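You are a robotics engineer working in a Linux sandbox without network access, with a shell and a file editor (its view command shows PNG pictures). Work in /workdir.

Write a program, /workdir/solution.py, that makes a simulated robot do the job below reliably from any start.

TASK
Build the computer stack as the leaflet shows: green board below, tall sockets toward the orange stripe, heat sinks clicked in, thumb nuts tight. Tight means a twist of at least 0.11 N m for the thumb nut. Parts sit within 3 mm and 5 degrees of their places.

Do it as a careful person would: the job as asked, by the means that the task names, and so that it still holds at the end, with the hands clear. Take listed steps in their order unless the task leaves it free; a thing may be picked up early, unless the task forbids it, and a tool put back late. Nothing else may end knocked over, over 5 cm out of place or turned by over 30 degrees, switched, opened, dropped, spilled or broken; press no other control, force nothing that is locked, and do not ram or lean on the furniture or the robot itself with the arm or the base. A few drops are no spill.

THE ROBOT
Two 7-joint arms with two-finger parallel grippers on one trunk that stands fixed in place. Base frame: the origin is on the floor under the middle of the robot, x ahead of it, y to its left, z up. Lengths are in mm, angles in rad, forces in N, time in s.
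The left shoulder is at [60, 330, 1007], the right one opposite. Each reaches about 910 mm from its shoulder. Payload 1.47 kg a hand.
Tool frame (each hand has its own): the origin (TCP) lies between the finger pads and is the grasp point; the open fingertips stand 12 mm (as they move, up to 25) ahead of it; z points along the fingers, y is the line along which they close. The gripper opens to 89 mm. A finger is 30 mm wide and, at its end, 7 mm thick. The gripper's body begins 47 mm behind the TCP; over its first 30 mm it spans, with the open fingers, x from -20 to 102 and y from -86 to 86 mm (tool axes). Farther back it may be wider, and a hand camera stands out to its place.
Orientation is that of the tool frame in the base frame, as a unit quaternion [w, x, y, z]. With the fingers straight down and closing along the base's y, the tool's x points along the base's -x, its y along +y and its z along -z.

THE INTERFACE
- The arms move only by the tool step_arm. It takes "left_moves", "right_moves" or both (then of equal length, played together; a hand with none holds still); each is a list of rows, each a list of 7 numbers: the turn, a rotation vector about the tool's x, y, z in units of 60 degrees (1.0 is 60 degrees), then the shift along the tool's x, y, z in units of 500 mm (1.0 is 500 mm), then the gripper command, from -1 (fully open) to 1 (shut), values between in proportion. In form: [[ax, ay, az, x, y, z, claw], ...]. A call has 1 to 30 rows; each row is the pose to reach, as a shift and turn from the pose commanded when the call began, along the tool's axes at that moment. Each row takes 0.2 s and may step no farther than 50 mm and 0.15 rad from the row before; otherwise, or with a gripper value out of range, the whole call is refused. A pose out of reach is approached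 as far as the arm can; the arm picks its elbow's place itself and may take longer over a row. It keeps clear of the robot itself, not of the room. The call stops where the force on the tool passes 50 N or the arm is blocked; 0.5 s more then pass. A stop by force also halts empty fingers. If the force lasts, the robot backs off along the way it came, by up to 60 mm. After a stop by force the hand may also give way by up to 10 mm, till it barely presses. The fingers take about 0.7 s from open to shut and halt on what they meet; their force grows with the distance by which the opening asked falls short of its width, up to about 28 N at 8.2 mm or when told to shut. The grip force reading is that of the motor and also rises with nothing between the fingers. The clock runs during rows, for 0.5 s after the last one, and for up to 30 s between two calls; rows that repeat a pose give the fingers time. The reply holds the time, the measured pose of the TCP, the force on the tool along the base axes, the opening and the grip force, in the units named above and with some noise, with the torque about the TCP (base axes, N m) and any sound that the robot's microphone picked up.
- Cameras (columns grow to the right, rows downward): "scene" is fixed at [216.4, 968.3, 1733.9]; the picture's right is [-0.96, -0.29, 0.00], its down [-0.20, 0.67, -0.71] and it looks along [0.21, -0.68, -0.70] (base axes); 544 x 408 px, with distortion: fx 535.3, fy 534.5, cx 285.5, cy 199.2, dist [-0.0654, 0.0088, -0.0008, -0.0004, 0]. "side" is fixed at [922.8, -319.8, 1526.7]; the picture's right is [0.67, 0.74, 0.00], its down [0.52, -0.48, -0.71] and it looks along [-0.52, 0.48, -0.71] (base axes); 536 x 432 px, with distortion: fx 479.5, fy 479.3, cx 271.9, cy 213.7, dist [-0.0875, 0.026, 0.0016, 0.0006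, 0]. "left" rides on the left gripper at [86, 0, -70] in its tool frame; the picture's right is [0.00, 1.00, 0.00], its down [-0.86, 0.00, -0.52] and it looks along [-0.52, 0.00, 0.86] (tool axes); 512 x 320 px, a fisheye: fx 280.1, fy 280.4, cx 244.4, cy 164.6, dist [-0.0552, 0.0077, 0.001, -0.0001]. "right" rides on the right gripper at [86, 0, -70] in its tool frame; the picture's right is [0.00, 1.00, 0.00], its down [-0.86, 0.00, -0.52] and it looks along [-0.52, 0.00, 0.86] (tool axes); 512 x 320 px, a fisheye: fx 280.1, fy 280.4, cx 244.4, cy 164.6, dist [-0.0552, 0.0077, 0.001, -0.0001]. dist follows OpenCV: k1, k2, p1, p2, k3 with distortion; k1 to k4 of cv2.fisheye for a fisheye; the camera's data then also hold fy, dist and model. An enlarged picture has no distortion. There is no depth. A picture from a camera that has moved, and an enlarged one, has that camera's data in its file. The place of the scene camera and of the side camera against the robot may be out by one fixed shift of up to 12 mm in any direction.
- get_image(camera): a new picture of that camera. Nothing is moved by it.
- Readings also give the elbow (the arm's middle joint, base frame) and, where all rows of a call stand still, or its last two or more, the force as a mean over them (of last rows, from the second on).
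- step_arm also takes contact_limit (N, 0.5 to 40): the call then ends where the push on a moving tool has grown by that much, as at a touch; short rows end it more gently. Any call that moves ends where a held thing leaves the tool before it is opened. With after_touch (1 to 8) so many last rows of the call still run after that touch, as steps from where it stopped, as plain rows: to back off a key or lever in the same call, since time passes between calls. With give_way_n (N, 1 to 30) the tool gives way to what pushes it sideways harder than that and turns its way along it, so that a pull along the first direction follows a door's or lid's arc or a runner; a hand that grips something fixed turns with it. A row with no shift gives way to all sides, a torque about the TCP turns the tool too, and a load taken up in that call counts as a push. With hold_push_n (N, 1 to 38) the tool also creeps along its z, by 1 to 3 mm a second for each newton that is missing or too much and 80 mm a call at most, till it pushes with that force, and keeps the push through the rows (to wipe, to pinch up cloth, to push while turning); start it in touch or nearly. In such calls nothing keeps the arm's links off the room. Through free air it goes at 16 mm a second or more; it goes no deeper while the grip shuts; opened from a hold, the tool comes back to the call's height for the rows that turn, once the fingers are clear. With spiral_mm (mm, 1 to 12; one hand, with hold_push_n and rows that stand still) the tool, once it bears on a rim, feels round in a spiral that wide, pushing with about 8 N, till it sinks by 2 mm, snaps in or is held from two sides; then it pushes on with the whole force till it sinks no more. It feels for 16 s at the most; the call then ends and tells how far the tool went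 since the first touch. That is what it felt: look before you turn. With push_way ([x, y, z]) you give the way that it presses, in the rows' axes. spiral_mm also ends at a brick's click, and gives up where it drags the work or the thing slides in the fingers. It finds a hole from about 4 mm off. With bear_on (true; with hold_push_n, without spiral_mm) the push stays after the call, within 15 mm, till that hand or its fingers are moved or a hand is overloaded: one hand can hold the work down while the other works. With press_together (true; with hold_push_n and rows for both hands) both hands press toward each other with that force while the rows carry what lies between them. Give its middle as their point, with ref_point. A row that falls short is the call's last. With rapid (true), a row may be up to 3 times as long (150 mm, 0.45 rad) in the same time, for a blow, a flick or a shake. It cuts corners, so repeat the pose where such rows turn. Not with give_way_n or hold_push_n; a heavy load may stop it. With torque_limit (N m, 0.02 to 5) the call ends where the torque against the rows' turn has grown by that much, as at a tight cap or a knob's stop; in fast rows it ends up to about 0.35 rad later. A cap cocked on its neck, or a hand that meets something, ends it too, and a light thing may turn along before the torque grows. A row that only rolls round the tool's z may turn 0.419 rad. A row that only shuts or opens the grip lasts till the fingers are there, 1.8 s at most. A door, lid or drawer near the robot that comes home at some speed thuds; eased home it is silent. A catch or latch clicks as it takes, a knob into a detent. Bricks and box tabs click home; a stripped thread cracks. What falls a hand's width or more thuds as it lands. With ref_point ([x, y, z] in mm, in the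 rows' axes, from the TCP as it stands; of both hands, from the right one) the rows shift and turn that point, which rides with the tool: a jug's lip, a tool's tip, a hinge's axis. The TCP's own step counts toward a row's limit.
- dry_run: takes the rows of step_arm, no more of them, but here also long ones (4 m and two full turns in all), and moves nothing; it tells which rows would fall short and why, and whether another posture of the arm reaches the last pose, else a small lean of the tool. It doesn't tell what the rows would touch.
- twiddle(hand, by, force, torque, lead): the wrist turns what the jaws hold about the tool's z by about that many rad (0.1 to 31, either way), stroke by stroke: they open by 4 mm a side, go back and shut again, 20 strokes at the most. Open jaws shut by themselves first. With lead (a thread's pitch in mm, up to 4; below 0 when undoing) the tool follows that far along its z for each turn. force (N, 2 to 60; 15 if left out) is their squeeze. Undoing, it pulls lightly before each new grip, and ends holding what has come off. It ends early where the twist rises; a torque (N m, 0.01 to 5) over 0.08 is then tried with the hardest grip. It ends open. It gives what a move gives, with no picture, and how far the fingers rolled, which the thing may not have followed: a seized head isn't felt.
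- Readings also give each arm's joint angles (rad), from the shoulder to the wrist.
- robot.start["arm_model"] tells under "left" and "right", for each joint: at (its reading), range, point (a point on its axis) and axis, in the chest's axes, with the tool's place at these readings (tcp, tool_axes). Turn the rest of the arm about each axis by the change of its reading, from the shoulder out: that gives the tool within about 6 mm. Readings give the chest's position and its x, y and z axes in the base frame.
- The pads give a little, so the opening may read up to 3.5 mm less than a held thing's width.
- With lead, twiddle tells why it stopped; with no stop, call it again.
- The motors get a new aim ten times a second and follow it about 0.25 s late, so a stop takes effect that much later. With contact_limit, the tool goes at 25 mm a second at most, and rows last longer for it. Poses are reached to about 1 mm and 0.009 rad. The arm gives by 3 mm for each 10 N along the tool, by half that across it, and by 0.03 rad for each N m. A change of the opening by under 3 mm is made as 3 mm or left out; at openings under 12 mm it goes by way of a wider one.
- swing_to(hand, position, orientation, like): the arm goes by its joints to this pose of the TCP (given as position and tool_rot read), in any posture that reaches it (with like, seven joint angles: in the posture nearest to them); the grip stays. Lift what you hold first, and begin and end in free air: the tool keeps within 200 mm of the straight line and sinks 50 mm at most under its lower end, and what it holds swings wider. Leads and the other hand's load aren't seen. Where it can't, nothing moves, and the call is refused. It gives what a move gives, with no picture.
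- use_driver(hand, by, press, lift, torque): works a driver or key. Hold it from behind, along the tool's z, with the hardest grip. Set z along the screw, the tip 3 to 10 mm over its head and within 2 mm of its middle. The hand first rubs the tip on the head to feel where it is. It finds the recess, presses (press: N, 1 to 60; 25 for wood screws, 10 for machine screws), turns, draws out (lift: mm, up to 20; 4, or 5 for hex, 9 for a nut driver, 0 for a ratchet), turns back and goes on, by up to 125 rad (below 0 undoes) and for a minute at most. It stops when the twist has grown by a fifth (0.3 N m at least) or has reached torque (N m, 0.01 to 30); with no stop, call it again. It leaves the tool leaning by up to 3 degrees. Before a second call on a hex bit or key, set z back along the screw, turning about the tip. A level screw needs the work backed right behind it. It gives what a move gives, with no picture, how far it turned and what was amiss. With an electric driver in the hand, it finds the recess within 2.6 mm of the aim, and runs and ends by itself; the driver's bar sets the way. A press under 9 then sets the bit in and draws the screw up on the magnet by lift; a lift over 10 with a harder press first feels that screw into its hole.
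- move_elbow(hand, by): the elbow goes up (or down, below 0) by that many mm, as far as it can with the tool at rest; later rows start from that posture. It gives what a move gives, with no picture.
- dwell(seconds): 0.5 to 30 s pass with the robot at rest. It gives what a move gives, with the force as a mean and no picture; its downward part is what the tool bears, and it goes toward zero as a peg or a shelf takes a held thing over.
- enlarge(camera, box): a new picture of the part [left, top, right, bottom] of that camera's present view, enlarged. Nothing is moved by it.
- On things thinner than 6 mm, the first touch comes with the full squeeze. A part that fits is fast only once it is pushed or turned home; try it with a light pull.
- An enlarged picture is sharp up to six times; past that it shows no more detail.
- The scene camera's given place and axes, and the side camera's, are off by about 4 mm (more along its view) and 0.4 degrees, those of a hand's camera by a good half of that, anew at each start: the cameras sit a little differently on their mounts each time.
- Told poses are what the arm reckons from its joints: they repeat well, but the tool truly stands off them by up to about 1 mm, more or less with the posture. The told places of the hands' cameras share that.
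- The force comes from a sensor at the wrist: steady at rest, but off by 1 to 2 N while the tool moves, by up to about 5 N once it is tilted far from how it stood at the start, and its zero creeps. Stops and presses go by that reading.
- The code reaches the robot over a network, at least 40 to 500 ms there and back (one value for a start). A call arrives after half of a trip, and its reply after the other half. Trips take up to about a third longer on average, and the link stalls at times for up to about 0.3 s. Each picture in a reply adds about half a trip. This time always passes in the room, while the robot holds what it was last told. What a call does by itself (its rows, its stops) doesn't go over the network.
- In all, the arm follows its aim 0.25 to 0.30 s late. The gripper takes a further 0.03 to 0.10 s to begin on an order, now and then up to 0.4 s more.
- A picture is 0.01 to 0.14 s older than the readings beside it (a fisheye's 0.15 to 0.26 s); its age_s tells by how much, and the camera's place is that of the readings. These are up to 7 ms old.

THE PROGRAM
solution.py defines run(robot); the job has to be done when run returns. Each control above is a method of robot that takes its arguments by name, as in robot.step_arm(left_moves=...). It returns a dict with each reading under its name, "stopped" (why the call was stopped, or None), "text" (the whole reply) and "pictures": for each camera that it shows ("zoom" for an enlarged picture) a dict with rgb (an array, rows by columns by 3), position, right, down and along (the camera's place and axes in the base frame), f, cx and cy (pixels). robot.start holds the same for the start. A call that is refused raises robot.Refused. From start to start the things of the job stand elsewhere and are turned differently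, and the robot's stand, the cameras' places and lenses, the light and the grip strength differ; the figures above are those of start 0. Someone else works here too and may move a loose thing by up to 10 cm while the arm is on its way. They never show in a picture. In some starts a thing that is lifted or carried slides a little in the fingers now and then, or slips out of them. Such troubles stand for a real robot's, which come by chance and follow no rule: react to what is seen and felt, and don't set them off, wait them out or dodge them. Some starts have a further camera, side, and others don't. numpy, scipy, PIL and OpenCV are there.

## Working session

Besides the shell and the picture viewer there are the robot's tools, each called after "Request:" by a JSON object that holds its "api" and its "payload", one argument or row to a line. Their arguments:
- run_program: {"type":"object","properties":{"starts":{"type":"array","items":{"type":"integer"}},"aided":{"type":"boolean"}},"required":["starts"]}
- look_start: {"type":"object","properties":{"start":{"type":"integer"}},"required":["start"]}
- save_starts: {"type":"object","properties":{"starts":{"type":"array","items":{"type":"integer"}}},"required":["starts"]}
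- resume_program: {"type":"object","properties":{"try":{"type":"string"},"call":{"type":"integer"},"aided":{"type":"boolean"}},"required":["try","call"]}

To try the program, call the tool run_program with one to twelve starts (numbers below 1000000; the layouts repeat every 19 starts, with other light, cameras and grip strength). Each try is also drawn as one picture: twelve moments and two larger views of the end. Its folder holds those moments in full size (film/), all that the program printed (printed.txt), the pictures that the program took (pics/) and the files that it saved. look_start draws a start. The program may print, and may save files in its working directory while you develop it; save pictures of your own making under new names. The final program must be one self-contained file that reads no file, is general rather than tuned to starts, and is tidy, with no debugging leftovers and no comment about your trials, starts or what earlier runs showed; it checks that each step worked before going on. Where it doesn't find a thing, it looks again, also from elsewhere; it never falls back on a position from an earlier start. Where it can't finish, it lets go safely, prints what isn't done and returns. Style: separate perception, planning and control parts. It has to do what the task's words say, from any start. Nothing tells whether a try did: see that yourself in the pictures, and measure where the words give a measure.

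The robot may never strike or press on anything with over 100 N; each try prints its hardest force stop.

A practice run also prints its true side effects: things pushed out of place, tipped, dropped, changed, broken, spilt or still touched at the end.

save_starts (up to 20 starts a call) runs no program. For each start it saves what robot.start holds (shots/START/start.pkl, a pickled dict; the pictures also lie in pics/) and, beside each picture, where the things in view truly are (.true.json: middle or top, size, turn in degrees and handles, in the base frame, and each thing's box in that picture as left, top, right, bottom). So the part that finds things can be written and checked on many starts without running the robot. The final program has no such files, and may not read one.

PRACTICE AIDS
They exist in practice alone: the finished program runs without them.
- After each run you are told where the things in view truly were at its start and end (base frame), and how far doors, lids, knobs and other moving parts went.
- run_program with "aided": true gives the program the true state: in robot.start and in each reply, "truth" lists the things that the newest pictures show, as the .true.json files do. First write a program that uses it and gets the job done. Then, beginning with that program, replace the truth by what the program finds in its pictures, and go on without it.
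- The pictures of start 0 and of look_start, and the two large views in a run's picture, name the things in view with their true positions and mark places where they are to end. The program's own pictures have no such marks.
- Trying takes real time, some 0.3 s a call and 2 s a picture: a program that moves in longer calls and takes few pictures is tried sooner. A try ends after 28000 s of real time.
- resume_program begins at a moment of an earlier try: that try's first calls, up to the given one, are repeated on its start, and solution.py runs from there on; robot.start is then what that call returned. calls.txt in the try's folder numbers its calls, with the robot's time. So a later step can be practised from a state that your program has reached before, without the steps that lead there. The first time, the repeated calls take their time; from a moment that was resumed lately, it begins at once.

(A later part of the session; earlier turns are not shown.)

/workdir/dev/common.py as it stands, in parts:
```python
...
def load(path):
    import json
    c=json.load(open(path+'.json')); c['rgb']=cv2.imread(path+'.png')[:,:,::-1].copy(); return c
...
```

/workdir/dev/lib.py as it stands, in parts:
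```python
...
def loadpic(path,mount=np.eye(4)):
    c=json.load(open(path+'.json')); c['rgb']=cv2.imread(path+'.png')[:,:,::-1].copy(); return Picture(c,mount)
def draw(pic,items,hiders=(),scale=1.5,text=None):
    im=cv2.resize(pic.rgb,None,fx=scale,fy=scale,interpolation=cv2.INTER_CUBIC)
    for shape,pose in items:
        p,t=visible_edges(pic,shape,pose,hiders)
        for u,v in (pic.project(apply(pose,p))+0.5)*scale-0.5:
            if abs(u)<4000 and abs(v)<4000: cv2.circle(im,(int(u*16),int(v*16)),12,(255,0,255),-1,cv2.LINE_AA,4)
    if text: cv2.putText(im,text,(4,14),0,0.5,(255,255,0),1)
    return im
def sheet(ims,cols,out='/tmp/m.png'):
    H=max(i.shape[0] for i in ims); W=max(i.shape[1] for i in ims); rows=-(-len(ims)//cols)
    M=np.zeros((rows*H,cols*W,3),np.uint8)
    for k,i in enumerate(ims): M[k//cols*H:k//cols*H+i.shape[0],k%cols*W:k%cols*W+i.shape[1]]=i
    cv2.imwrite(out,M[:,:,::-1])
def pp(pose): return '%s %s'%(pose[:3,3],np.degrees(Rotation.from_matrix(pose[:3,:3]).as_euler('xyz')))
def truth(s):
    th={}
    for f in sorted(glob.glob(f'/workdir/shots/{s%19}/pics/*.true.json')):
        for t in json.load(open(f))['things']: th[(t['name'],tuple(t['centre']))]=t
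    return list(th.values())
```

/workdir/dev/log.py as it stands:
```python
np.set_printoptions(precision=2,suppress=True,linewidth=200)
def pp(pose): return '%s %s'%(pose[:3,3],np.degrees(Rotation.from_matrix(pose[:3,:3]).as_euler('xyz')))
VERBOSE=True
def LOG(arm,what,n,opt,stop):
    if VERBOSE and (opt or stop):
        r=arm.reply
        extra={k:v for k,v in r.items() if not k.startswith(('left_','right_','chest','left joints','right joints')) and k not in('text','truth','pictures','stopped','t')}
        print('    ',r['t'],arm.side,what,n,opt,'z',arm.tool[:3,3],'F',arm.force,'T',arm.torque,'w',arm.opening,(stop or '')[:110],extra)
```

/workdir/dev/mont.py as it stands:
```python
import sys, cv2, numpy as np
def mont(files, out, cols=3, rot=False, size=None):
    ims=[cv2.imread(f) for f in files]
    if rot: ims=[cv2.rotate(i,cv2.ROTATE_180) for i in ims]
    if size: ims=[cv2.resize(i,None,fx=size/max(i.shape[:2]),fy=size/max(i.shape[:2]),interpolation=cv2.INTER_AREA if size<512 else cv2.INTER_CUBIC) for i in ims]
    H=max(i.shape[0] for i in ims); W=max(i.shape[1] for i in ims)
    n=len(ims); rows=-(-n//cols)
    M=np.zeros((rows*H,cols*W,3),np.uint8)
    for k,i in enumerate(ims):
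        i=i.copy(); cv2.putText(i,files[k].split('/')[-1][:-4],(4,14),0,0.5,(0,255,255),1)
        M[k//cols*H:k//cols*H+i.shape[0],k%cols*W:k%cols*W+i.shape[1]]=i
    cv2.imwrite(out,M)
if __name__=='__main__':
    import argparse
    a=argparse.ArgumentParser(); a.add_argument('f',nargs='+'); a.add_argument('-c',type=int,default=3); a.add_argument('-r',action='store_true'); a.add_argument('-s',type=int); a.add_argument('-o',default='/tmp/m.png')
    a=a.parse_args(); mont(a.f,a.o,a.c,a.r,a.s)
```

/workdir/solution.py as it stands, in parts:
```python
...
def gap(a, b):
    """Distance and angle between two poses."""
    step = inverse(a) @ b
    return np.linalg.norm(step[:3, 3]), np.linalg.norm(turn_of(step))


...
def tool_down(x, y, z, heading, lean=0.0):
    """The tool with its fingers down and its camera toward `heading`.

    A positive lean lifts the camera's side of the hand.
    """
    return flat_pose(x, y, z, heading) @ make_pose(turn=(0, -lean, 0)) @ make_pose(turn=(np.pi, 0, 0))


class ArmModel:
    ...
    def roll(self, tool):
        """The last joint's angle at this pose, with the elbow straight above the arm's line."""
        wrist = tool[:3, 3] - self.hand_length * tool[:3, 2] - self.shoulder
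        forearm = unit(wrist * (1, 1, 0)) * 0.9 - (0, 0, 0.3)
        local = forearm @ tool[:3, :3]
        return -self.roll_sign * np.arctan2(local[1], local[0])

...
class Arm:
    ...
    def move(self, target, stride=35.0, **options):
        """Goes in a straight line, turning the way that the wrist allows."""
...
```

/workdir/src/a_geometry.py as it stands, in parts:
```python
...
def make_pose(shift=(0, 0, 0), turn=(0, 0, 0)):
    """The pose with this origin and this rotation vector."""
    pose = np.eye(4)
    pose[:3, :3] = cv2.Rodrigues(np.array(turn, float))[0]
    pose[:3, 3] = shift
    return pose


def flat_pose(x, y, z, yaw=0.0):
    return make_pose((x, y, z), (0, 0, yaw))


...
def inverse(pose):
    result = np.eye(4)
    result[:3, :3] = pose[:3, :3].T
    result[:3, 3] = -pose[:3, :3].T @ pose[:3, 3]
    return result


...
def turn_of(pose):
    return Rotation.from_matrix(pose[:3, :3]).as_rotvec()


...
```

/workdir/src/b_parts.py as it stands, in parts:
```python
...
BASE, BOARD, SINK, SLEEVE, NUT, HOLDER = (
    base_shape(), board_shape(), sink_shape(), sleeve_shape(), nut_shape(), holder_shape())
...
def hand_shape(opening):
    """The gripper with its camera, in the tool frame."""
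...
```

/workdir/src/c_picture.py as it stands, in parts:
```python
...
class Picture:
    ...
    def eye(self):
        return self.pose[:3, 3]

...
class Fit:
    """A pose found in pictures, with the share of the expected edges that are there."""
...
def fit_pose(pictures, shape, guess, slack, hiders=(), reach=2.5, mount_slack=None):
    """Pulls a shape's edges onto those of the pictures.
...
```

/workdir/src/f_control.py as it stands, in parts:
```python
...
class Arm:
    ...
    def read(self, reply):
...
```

```bash
cd /workdir; cat > dev/r7.py <<'E'
exec(open('/workdir/dev/lib.py').read())
import re
files=sorted(glob.glob('/workdir/runs/007_start0/pics/*_zoom.png'))
M0=pickle.load(open('/workdir/dev/M0.pkl','rb'))
finds=[l for l in open('/workdir/runs/007_start0/printed.txt') if l.startswith('find')]
kinds='board board board board base board sink sink sink sink base sink'.split()+'sleeve sleeve sleeve sleeve base'.split()*4+'board board board board base board sink sink sink sink base sink'.split()+'nut nut nut nut base nut nut nut base nut nut nut nut base nut nut base'.split()
SH=dict(board=BOARD,base=BASE,sink=SINK,sleeve=SLEEVE,nut=NUT)
S=[]
for f,l,k in zip(files[5:],finds,kinds):
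    v=[float(x) for x in re.findall(r'-?\d+\.?\d*',l)]
    P=np.eye(4); P[:3,3]=v[:3]; P[:3,:3]=Rotation.from_euler('xyz',v[3:6],degrees=True).as_matrix()
    S.append((f[:-4],k,P))
st=pickle.load(open('/workdir/shots/0/start.pkl','rb'))
class Rb: start=st
A=Arm(Rb,'left')
def tool_of(p): return p.told@inverse(A.camera)
E
cat > /tmp/t.py <<'E'
exec(open('/workdir/dev/r7.py').read())
import time
print(len(files),len(finds),len(kinds),pp(M0))
base=flat_pose(432,106,740,np.radians(138))
pics=[loadpic(f[:-4]) for f in files[:5]]
f=fit_pose(pics,BASE,base,[3,3,2,.003,.003,.03],reach=4,mount_slack=[3,3,3,.006,.006,.006]); print(pp(f.pose),f.score,pp(f.mount))
for it in range(3):
    pics=[loadpic(g[:-4],f.mount) for g in files[:5]]
    g=fit_pose(pics,BASE,f.pose,[3,3,2,.003,.003,.03],reach=2,mount_slack=[3,3,3,.006,.006,.006]); f=Fit(g.pose,g.score,f.mount@g.mount); print(pp(f.pose),f.score,pp(f.mount))
pics=[loadpic(g[:-4],M0) for g in files[:5]]
g=fit_pose(pics,BASE,base,[3,3,2,.003,.003,.03],reach=2); print('M0',pp(g.pose),g.score)
ims=[]
for p in pics:
    h=fit_pose([p],BASE,g.pose,[3,3,.01,.0003,.0003,.03],[(hand_shape(88),tool_of(p))],reach=2); print(pp(h.pose),h.score)
    ims.append(draw(p,[(BASE,g.pose)],[(hand_shape(88),tool_of(p))],scale=1.2))
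sheet(ims,3)
E
python /tmp/t.py
```

```text
66 61 61 [ 3.04  0.83 -2.56] [ 0.01 -0.43  0.48]
[432.16 106.01 739.3 ] [ -0.02  -0.01 138.47] 0.7986996749187297 [ 1.42  0.91 -2.54] [-0.01 -0.01  0.14]
[432.15 105.99 739.66] [  0.01  -0.08 138.49] 0.831214161057093 [ 1.35  1.01 -2.82] [-0.03  0.    0.17]
[432.15 105.99 739.68] [  0.02  -0.09 138.48] 0.8330009970089731 [ 1.34  1.02 -2.84] [-0.03  0.01  0.18]
[432.15 105.99 739.67] [  0.02  -0.09 138.48] 0.8332502492522432 [ 1.34  1.02 -2.84] [-0.03  0.01  0.18]
M0 [432.14 106.08 738.96] [ -0.07  -0.04 138.23] 0.6662503122658007
[432.44 106.47 738.96] [ -0.07  -0.04 137.98] 0.8545232273838631
[432.01 105.56 738.96] [ -0.08  -0.04 138.05] 0.9259259259259259
[432.04 106.34 738.96] [ -0.07  -0.04 138.1 ] 0.8801020408163265
[432.58 106.17 738.96] [ -0.07  -0.04 137.98] 0.6794554455445545
[432.18 106.14 738.96] [ -0.08  -0.04 138.15] 0.7814485387547649
```

View /tmp/m.png

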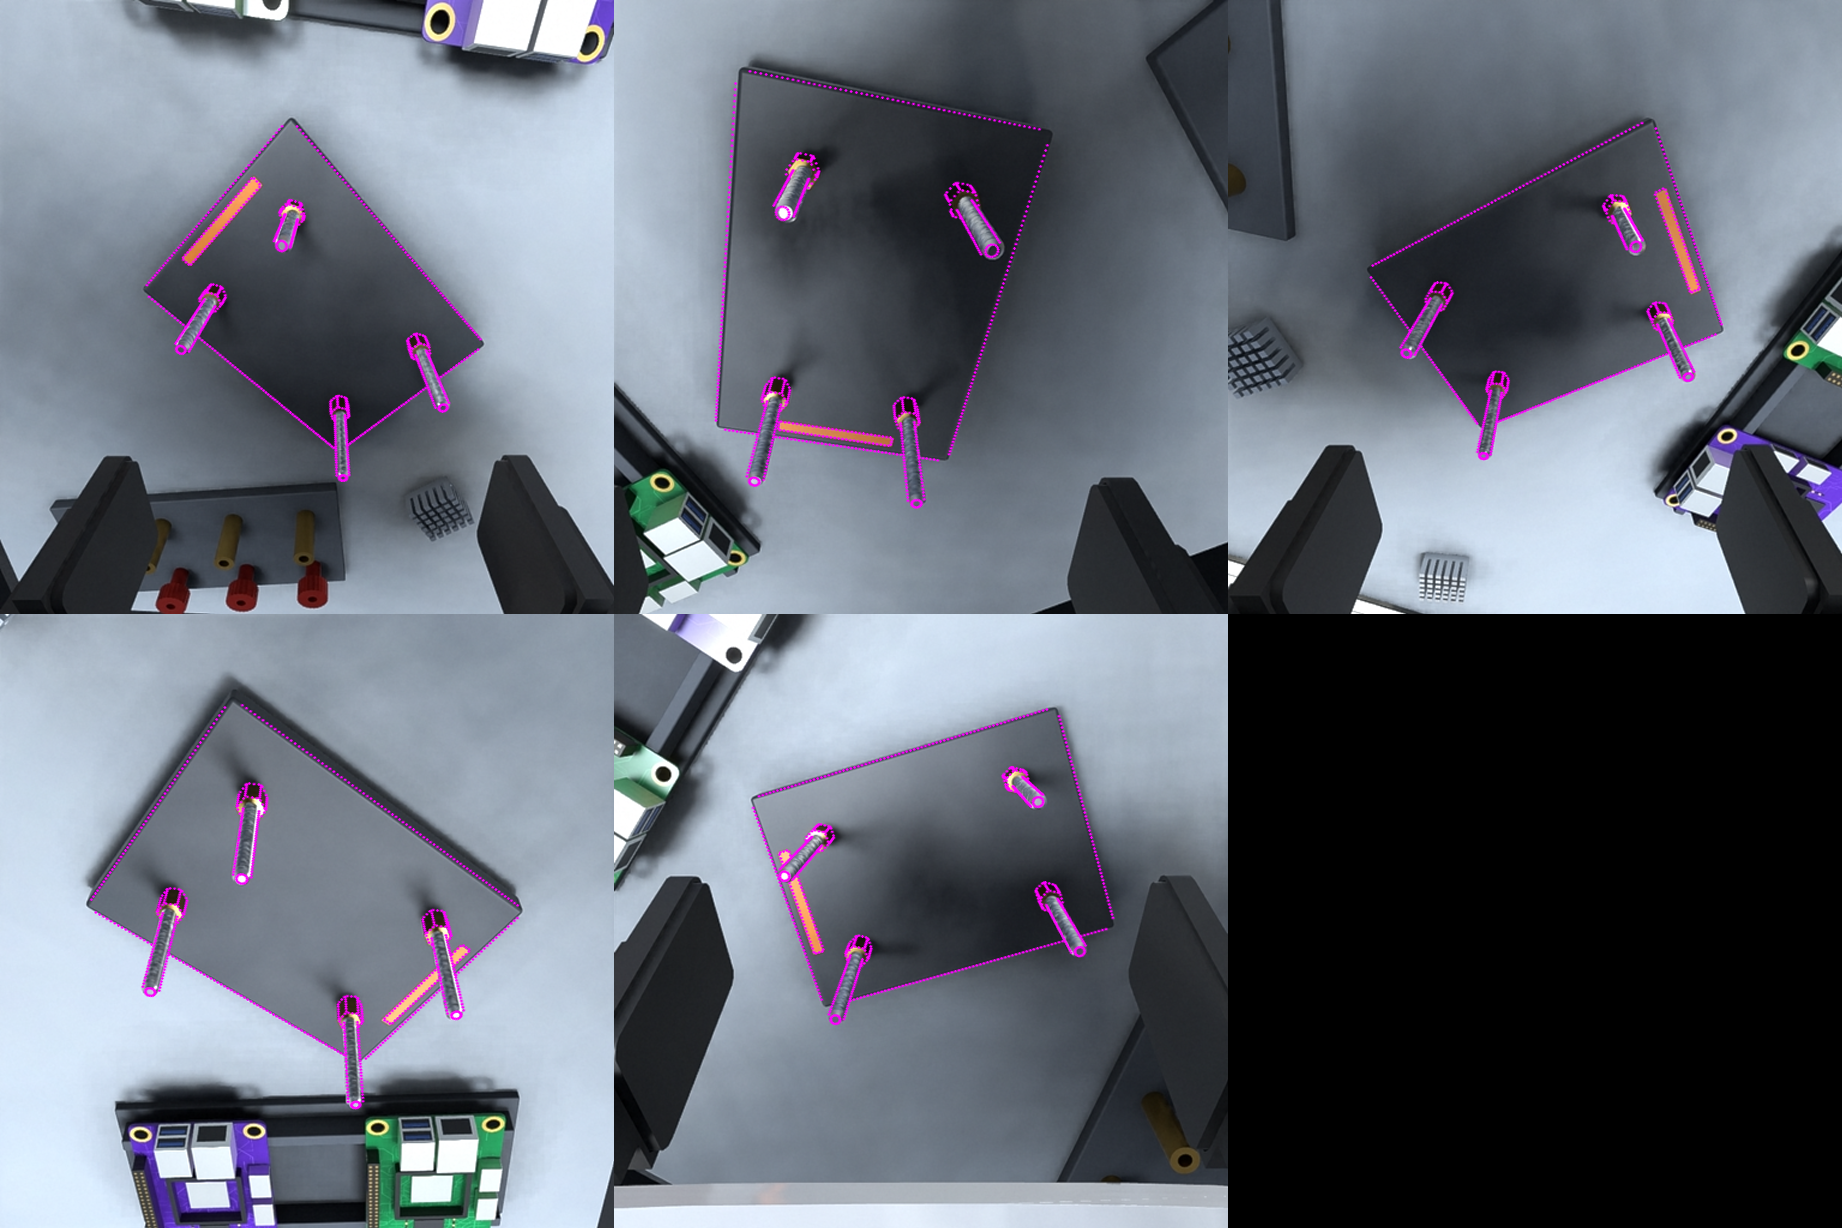

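```bash
cd /workdir; cat > /tmp/t.py <<'E'
exec(open('/workdir/dev/r7.py').read())
import time
M=make_pose([1.34,1.02,-2.84],np.radians([-0.03,0.01,0.18]))
W=dict(board=58,base=58,sink=28,sleeve=11,nut=19)
ims=[]
last=None
for i,(f,k,P) in enumerate(S):
    p=loadpic(f,M)
    T=tool_of(p)
    w=W[k] if k!='base' else W[last[0]]
    hid=[(hand_shape(w),T),(hand_shape(w+12),T)]
    if k=='base': hid.append((SH[last[0]],last[1]))
    rnd=k in('sleeve','nut')
    t0=time.time()
    g=fit_pose([p],SH[k],P,[2,2,2,.01,.01,1e-4 if rnd else .03],hid,reach=2)
    g2=fit_pose([p],SH[k],P,[2,2,.01,.002,.002,1e-4 if rnd else .03],hid,reach=2)
    print(i,k,'d',g.pose[:3,3]-P[:3,3],np.degrees(turn_of(inverse(P)@g.pose)),round(g.score,2),'| flat',g2.pose[:2,3]-P[:2,3],round(g2.score,2),'%.2fs'%((time.time()-t0)/2))
    if k!='base': last=(k,P)
    ims.append(draw(p,[(SH[k],g.pose)],hid,scale=0.8,text='%d %s'%(i,k)))
pickle.dump(ims,open('/tmp/ims.pkl','wb'))
sheet(ims[:16],4)
E
python /tmp/t.py
```

```text
0 board d [-0.58  0.13 -0.48] [ 0.09 -0.01  0.35] 0.93 | flat [-0.55  0.43] 0.92 0.03s
1 board d [-0.72  0.27 -0.19] [0.07 0.02 0.36] 0.93 | flat [-0.7   0.43] 0.94 0.03s
2 board d [-0.36 -0.12 -0.27] [-0.05  0.06 -0.09] 0.94 | flat [-0.34  0.09] 0.95 0.03s
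3 board d [0.51 0.25 0.01] [-0.12  0.13 -0.09] 0.9 | flat [0.5  0.26] 0.9 0.03s
4 base d [ 0.4  -0.12 -0.77] [0.09 0.27 0.51] 0.87 | flat [ 0.39 -0.08] 0.87 0.03s
5 board d [ 0.83  0.7  -0.66] [ 0.11 -0.1  -0.07] 0.9 | flat [1.09 0.46] 0.9 0.03s
6 sink d [-0.32  0.66 -0.21] [-0.14  0.06 -0.39] 0.94 | flat [-0.26  0.74] 0.94 0.01s
7 sink d [-0.88  0.33 -0.81] [ 0.16  0.05 -0.43] 0.98 | flat [-0.27  0.88] 0.97 0.01s
8 sink d [-1.43 -0.28 -0.84] [ 0.07  0.07 -0.11] 0.5 | flat [-0.79  0.26] 0.54 0.01s
9 sink d [ 0.86  0.23 -0.64] [0.4  0.18 0.11] 0.95 | flat [ 1.4  -0.23] 0.91 0.01s
10 base d [ 0.45  0.12 -0.8 ] [0.09 0.25 0.49] 0.85 | flat [0.44 0.14] 0.8 0.03s
11 sink d [ 1.09  0.1  -0.3 ] [0.05 0.04 0.36] 0.94 | flat [ 1.23 -0.02] 0.94 0.01s
12 sleeve d [ 0.28 -0.08  0.66] [-0.17  0.18 -0.  ] 0.99 | flat [-0.06 -0.1 ] 0.99 0.01s
13 sleeve d [0.19 0.03 0.78] [-0.13  0.29 -0.  ] 1.0 | flat [-0.4  -0.05] 0.99 0.01s
14 sleeve d [ 0.18 -0.06  0.59] [-0.84  0.14 -0.  ] 1.0 | flat [-0.3   0.06] 0.94 0.01s
15 sleeve d [-0.31  0.03 -0.15] [-0.75  0.04 -0.  ] 1.0 | flat [-0.16  0.34] 0.87 0.01s
16 base d [ 0.33  0.31 -0.21] [-0.26  0.01  0.48] 0.71 | flat [0.32 0.28] 0.7 0.03s
17 sleeve d [1.02 0.82 0.73] [-0.2   0.16 -0.  ] 0.99 | flat [0.63 0.79] 0.99 0.01s
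18 sleeve d [0.61 0.71 0.34] [-0.1   0.28 -0.  ] 0.98 | flat [0.41 0.67] 0.98 0.01s
19 sleeve d [ 0.14  0.45 -0.01] [ 0.7   0.12 -0.  ] 0.95 | flat [0.17 0.27] 0.9 0.01s
20 sleeve d [ 0.43  0.5  -0.06] [ 0.62  0.15 -0.  ] 0.99 | flat [0.53 0.31] 0.91 0.01s
21 base d [ 0.45  0.11 -0.38] [-0.1   0.17  0.47] 0.61 | flat [0.63 0.02] 0.65 0.03s
22 sleeve d [0.73 0.55 0.97] [-0.15  0.23 -0.  ] 0.99 | flat [0.21 0.5 ] 0.99 0.01s
23 sleeve d [0.51 0.78 0.36] [-0.04  0.28 -0.  ] 0.96 | flat [0.29 0.74] 0.96 0.01s
24 sleeve d [0.46 0.35 0.59] [-0.72  0.17 -0.  ] 0.98 | flat [-0.    0.42] 0.93 0.01s
25 sleeve d [0.12 0.6  0.01] [-0.69 -0.04 -0.  ] 0.98 | flat [0.11 0.88] 0.94 0.01s
26 base d [-0.02 -0.52 -0.21] [0.53 0.23 0.59] 0.59 | flat [ 0.37 -0.24] 0.51 0.02s
27 sleeve d [0.02 1.16 0.93] [-0.25  0.19 -0.  ] 1.0 | flat [-0.49  1.15] 1.0 0.01s
28 sleeve d [-0.46  1.19  0.29] [-0.02  0.24 -0.  ] 0.97 | flat [-0.63  1.14] 0.97 0.01s
29 sleeve d [0.15 0.54 0.25] [ 0.71  0.23 -0.  ] 0.92 | flat [-0.01  0.25] 0.84 0.01s
30 sleeve d [-0.18  0.31  0.36] [0.67 0.09 0.  ] 0.98 | flat [-0.49 -0.04] 0.91 0.01s
31 base d [-0.04 -0.16 -0.59] [-0.29  0.21  0.54] 0.64 | flat [ 0.02 -0.06] 0.62 0.03s
32 board d [-0.52 -0.18 -0.53] [0.05 0.02 0.39] 0.93 | flat [-0.48  0.16] 0.93 0.03s
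33 board d [-0.69  0.31 -0.28] [0.08 0.01 0.38] 0.94 | flat [-0.67  0.53] 0.93 0.03s
34 board d [-0.19  0.22 -0.36] [-0.25  0.03 -0.06] 0.93 | flat [-0.14  0.52] 0.94 0.03s
35 board d [0.56 0.22 0.01] [-0.25  0.12  0.04] 0.91 | flat [0.55 0.23] 0.9 0.03s
36 base d [ 0.39 -0.07 -0.8 ] [0.06 0.33 0.46] 0.64 | flat [ 0.35 -0.04] 0.62 0.03s
37 board d [ 0.98  0.11 -0.62] [ 0.07 -0.03 -0.32] 0.91 | flat [ 1.21 -0.11] 0.9 0.03s
38 sink d [-0.62 -0.02 -0.38] [ 0.05  0.1  -0.29] 0.95 | flat [-0.69  0.19] 0.94 0.01s
39 sink d [-0.72  0.01 -0.57] [ 0.07  0.03 -0.25] 0.99 | flat [-0.86  0.49] 0.99 0.01s
40 sink d [-0.01  0.03 -1.04] [ 0.06 -0.18 -0.43] 0.93 | flat [-0.23  1.02] 0.88 0.01s
41 sink d [ 0.18  0.6  -0.9 ] [ 0.11 -0.18 -0.2 ] 0.94 | flat [0.86 0.  ] 0.93 0.01s
42 base d [ 0.52  0.08 -0.41] [0.02 0.28 0.51] 0.64 | flat [0.48 0.11] 0.62 0.04s
43 sink d [ 0.85  0.13 -0.45] [ 0.08  0.   -0.2 ] 0.94 | flat [ 1.06 -0.04] 0.94 0.01s
44 nut d [-0.48  0.49  0.23] [-0.08 -0.12 -0.  ] 1.0 | flat [-0.65  0.5 ] 1.0 0.01s
45 nut d [-0.55  0.46 -0.32] [ 0.01 -0.07  0.  ] 0.95 | flat [-0.29  0.51] 0.94 0.01s
46 nut d [-0.84  0.62 -0.49] [-0.05 -0.15  0.  ] 0.96 | flat [-0.46  0.71] 0.94 0.01s
47 nut d [-1.14  0.55 -0.53] [ 0.1  -0.17  0.  ] 0.98 | flat [-0.73  0.61] 0.97 0.01s
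48 base d [ 0.34  0.38 -0.28] [-0.33  0.15  0.44] 0.48 | flat [0.23 0.35] 0.48 0.03s
49 nut d [-0.44 -0.17 -0.84] [ 0.14  0.18 -0.  ] 0.97 | flat [-1.09 -0.33] 0.95 0.01s
50 nut d [-0.22 -0.31  0.07] [-0.1 -0.2  0. ] 0.96 | flat [-0.12 -0.36] 0.96 0.01s
51 nut d [ 0.6  -0.86 -0.61] [ 0.   -0.28  0.  ] 0.96 | flat [ 0.37 -1.25] 0.97 0.01s
52 base d [-0.68  0.31  0.3 ] [-0.59  0.31 -0.11] 0.46 | flat [-0.86  0.36] 0.51 0.03s
53 nut d [ 0.11  0.23 -0.05] [-0.07 -0.11 -0.  ] 0.98 | flat [0.11 0.26] 0.98 0.01s
54 nut d [-0.13  0.33 -0.26] [-0.03 -0.07  0.  ] 0.98 | flat [0.07 0.38] 0.97 0.01s
55 nut d [ 0.16 -0.28  0.27] [-0.17 -0.15  0.  ] 1.0 | flat [-0.11 -0.28] 1.0 0.01s
56 nut d [-0.36 -0.08 -0.02] [ 0.06 -0.17  0.  ] 0.96 | flat [-0.39 -0.09] 0.96 0.01s
57 base d [-0.71 -0.06 -0.8 ] [-0.15  0.68  0.23] 0.5 | flat [-0.72 -0.09] 0.47 0.03s
58 nut d [-0.08  0.24 -0.3 ] [ 0.   -0.02  0.  ] 0.06 | flat [0.13 0.22] 0.06 0.01s
59 nut d [ 0.32 -0.65 -0.14] [ 0.04 -0.03 -0.  ] 0.11 | flat [ 0.49 -0.54] 0.16 0.01s
60 base d [0. 0. 0.] [0. 0. 0.] 0.0 | flat [0. 0.] 0.0 0.03s
```

View /tmp/m.png

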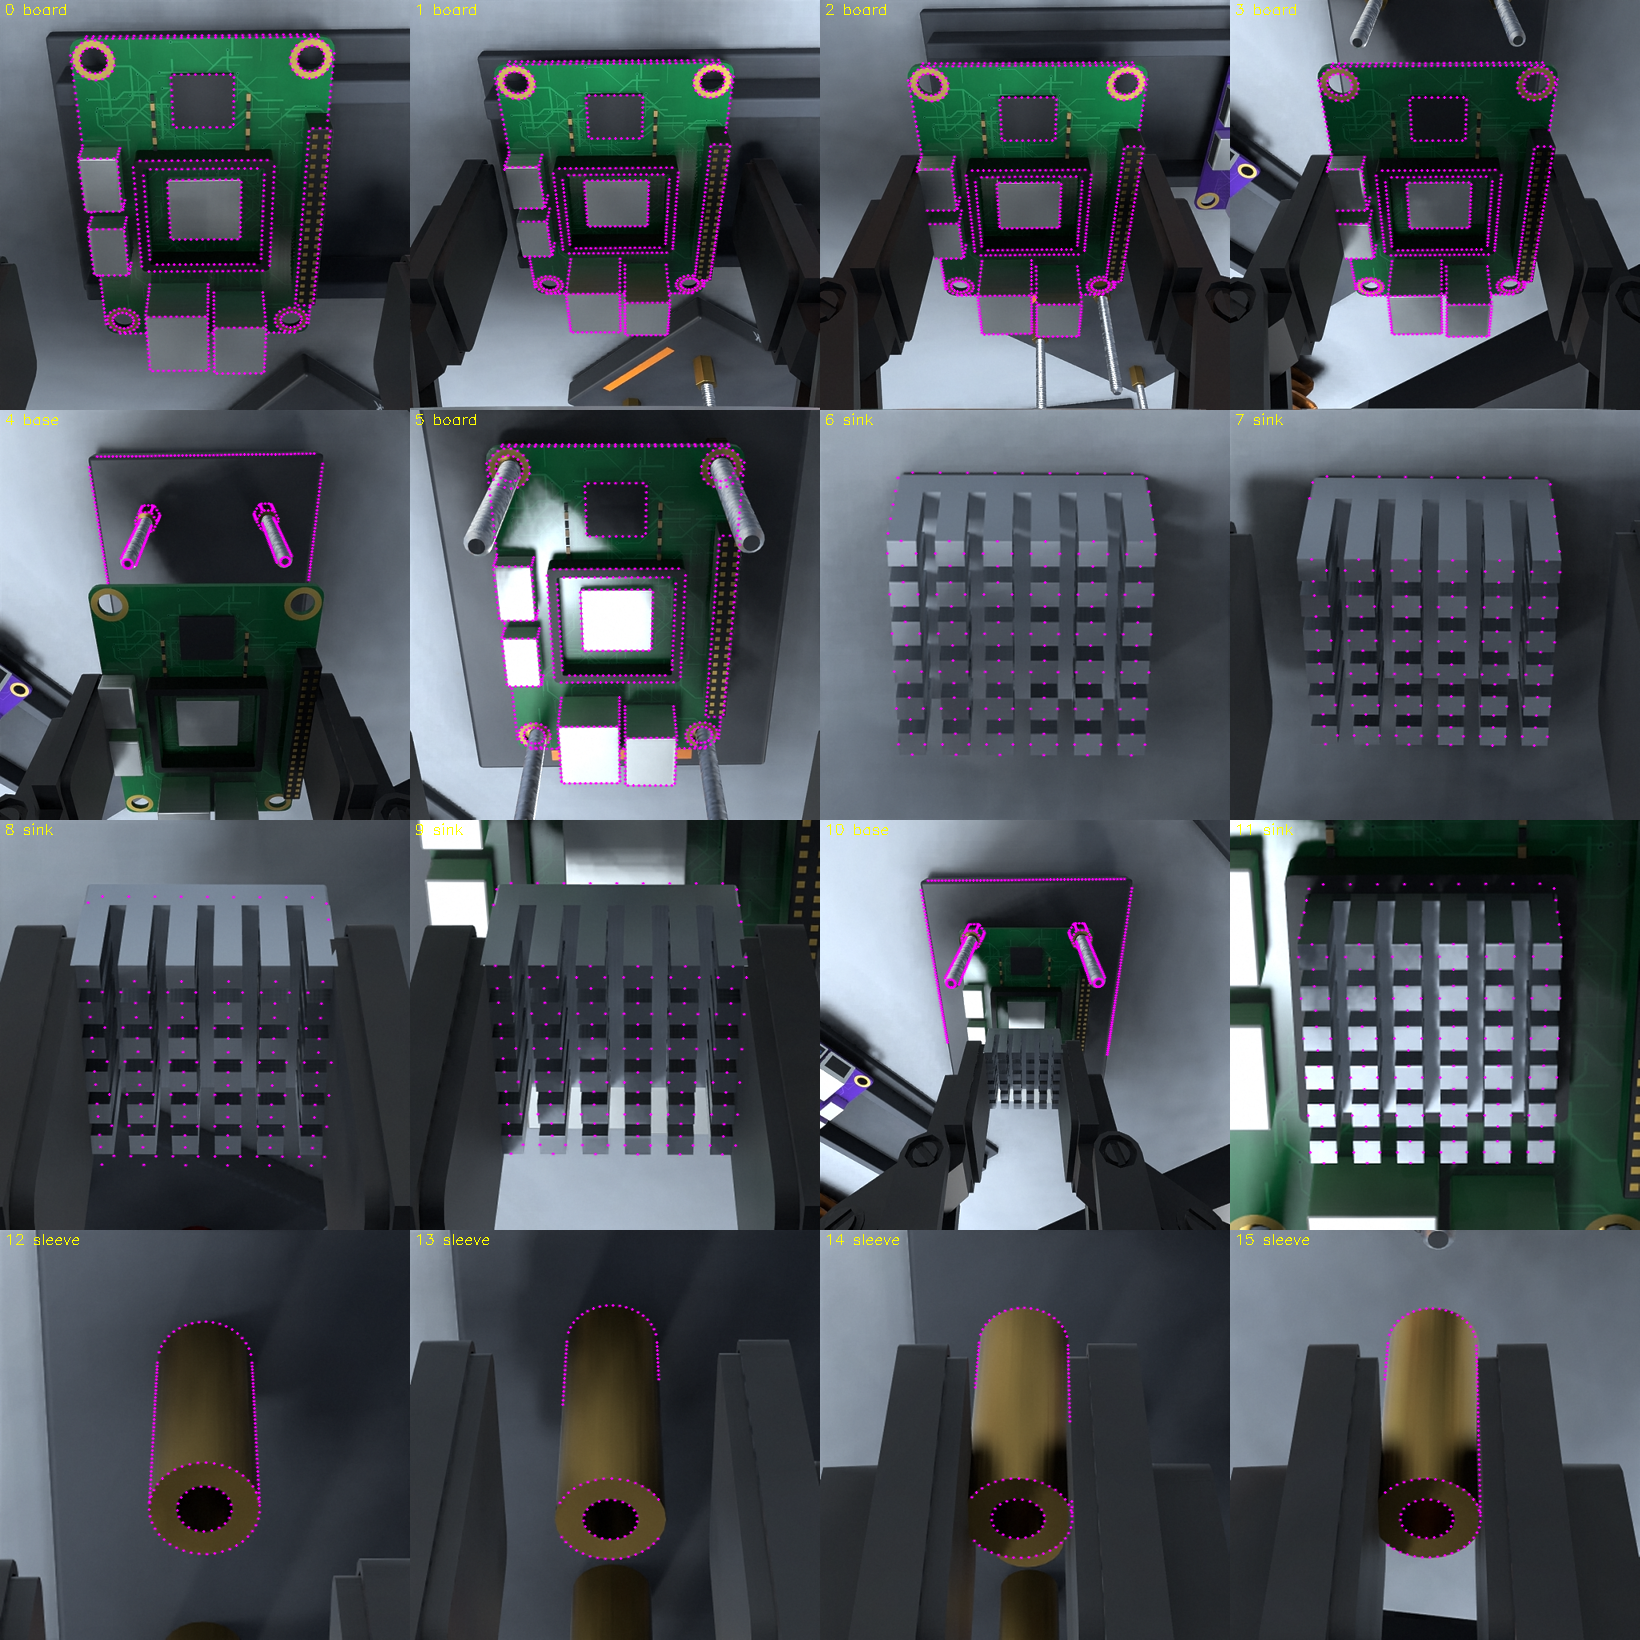

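```bash
cd /workdir; cat > /tmp/t.py <<'E'
exec(open('/workdir/dev/lib.py').read())
for s in range(19):
    st=pickle.load(open(f'/workdir/shots/{s}/start.pkl','rb'))
    T=truth(s)
    def g(n): return [(int(t['centre'][0]),int(t['centre'][1]),int(t['yaw'])) for t in T if t['name']==n]
    print(s,np.round(st['left_position']),np.round(st['right_position']),'q7 %.1f %.1f'%(st['left_joint angles'][6],st['right_joint angles'][6]),'base',g('stack base'),'rest',g('board rest'),'hold',g('peg holder'),'sinks',g('heat sink'),'leaf',g('stack leaflet'),np.round(st['pictures']['scene']['position']))
print({t['name'] for s in range(19) for t in truth(s)})
E
python /tmp/t.py | sed 's/\. / /g; s/  */ /g'; python dev/mont.py shots/{1,4,9,10,12,15}/pics/000_scene.png -c 3
```

```text
0 [ 442 135 1028.] [ 407 -220 1031.] q7 -2.6 -2.4 base [(432, 106, 138)] rest [(437, 250, -92)] hold [(373, -57, -80)] sinks [(512, -11, 131), (638, 115, -76)] leaf [(796, 158, -97)] [ 216 968 1734.]
1 [ 378 101 1093.] [ 414 -338 1067.] q7 -2.5 -2.6 base [(538, 2, -122)] rest [(438, 174, -89)] hold [(507, -171, -93)] sinks [(403, 19, 163), (632, -146, -18)] leaf [] [ 202 537 1392.]
2 [453 93 999.] [ 386 -256 1093.] q7 -2.6 -2.4 base [(456, 59, -21)] rest [(379, 209, -88)] hold [(350, -116, -91)] sinks [(526, -97, -88), (525, -147, -136)] leaf [(739, 132, -97)] [ 242 579 1590.]
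3 [ 394 242 1093.] [ 428 -177 1065.] q7 -2.3 -2.4 base [(435, 145, -86)] rest [(400, 280, -83)] hold [(513, -16, -84)] sinks [(337, 63, 131), (547, 90, 127)] leaf [] [ 630 715 1392.]
4 [451 103 984.] [ 469 -212 1005.] q7 -2.6 -2.4 base [(601, -10, 128)] rest [(678, 124, -141)] hold [(418, -61, -135)] sinks [(756, 28, 51), (653, -108, 164)] leaf [] [-240 -391 1740.]
5 [ 438 149 1043.] [ 388 -253 1071.] q7 -2.7 -2.4 base [(427, 32, 26)] rest [(394, 201, -107)] hold [(417, -110, -80)] sinks [(293, 32, 20), (544, 77, 142)] leaf [(730, 93, -77)] [ 732 376 1528.]
6 [ 444 237 1056.] [ 420 -194 1035.] q7 -2.6 -2.4 base [(327, 29, -158)] rest [(400, 221, -90)] hold [] sinks [(473, -128, 68), (541, 215, 65)] leaf [] [ 882 383 1446.]
7 [ 428 175 1016.] [ 437 -153 1032.] q7 -2.7 -2.5 base [(433, 99, -40)] rest [(397, 251, -83)] hold [(371, -50, -80)] sinks [(514, -62, -16), (541, 255, 51)] leaf [] [ 104 698 1384.]
8 [ 432 166 1014.] [ 420 -192 1086.] q7 -2.7 -2.4 base [(335, 100, 111)] rest [(358, 249, -96)] hold [(366, -70, -83)] sinks [(531, 155, -33), (513, -17, -72)] leaf [(728, 149, -94)] [ 220 793 1327.]
9 [ 438 150 1064.] [ 425 -183 1038.] q7 -2.7 -2.5 base [(597, 108, 142)] rest [] hold [(535, -35, -126)] sinks [(734, 37, -102), (755, -20, -111)] leaf [] [ 805 714 1422.]
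10 [ 433 162 1048.] [ 514 -223 1000.] q7 -2.6 -2.6 base [(535, 43, -128)] rest [(627, 157, -126)] hold [(425, -29, -132)] sinks [(516, -133, 42), (569, -81, -160)] leaf [(776, -80, -135)] [ 656 676 1458.]
11 [ 436 155 1046.] [ 435 -158 991.] q7 -2.7 -2.5 base [(387, 100, 88)] rest [(346, 251, -92)] hold [(415, -76, -87)] sinks [(497, 89, 177), (553, -9, 74)] leaf [(746, 114, -89)] [ 195 646 1445.]
12 [ 438 149 1070.] [ 364 -145 1080.] q7 -2.6 -2.4 base [(522, 56, -96)] rest [(623, 161, -139)] hold [(385, -44, -154)] sinks [(686, -52, -128), (623, -95, -91)] leaf [] [ 725 692 1440.]
13 [ 425 183 1077.] [ 430 -281 1082.] q7 -2.7 -2.4 base [(430, 59, -134)] rest [(459, 205, -96)] hold [(466, -90, -93)] sinks [(613, 102, 37), (626, -160, 65)] leaf [] [ 318 978 1590.]
14 [ 425 182 1053.] [ 439 -147 998.] q7 -2.7 -2.5 base [(374, 101, 35)] rest [(387, 254, -81)] hold [(374, -58, -99)] sinks [(513, 42, 101), (570, 75, -162)] leaf [] [ -99 -278 1528.]
15 [493 207 999.] [ 438 -150 1032.] q7 -2.5 -2.5 base [(557, 140, 145)] rest [(483, 301, -89)] hold [(456, -26, -87)] sinks [(611, 278, 127), (328, 3, 108)] leaf [(806, 166, -94)] [ 271 722 1449.]
16 [ 398 236 1042.] [ 423 -188 1029.] q7 -2.7 -2.4 base [(343, 111, -90)] rest [(363, 236, -88)] hold [(442, -31, -75)] sinks [(523, 107, -136), (603, -1, 69)] leaf [] [ 45 899 1607.]
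17 [ 383 82 1086.] [ 423 -188 1025.] q7 -2.5 -2.4 base [(437, 42, 74)] rest [(416, 204, -92)] hold [(487, -104, -89)] sinks [(614, -97, -128), (600, -18, -118)] leaf [] [ 232 791 1790.]
18 [ 435 157 1051.] [ 406 -221 1063.] q7 -2.7 -2.4 base [(575, 61, 122)] rest [(391, 171, -84)] hold [(343, -117, -97)] sinks [(345, 32, 113), (461, -13, -122)] leaf [] [ 343 -681 1404.]
{'purple circuit board', 'thumb nut', 'peg holder', 'green circuit board', 'folded orange t-shirt', 'stack base', 'brass sleeve', 'board rest', 'heat sink', 'stack leaflet'}
```

View /tmp/m.png

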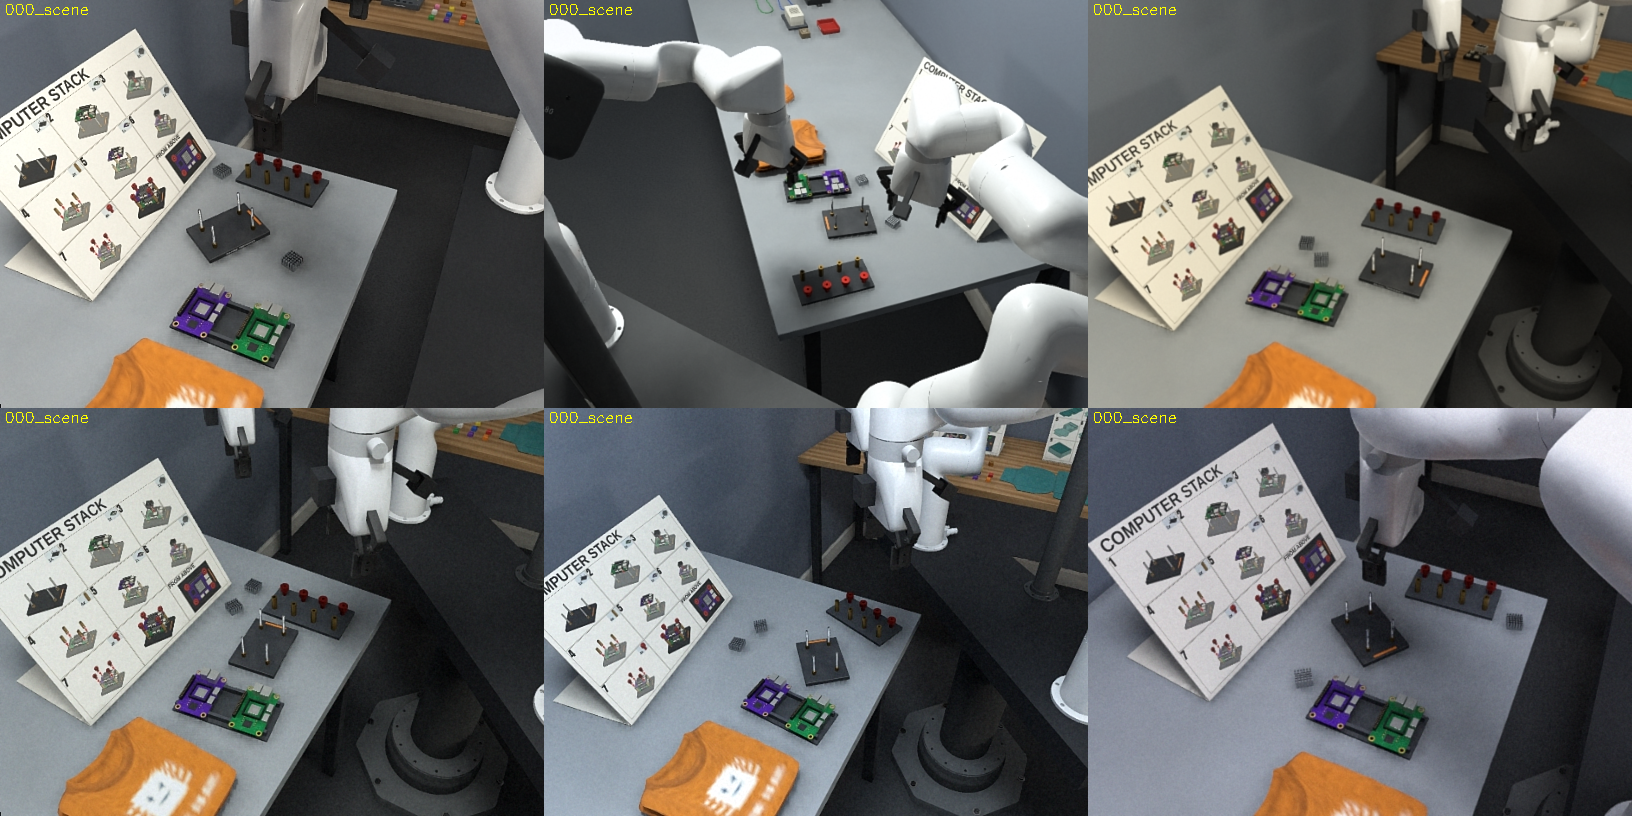

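```bash
cd /workdir; cat > dev/e6.py <<'E'
def run(robot):
    import pickle
    L,R=Arm(robot,'left'),Arm(robot,'right')
    T={}
    def note(r):
        for t in r.get('truth',[]): T[(t['name'],tuple(t['centre']))]=t
    note(robot.start)
    R.move(tool_down(330,-450,1060,-np.pi/2))
    print('park',R.joints,R.reply['right_elbow'],R.model.roll(R.tool))
    for x,y,h in ((480,200,np.pi/2),(600,30,0),(480,-120,-np.pi/2)):
        t=tool_down(x,y,1060,h); L.move(t); print(gap(L.tool,t),L.joints[6],L.model.roll(t))
        note(robot.get_image(camera='left'))
        if h:
            for box in ((0,0,256,256),(256,0,512,256)):
                robot.enlarge(camera='left',box=list(box))
    pickle.dump(list(T.values()),open('truth.pkl','wb'))
E
cat src/*.py dev/log.py dev/e6.py > solution.py
```

```text
(no output)
```

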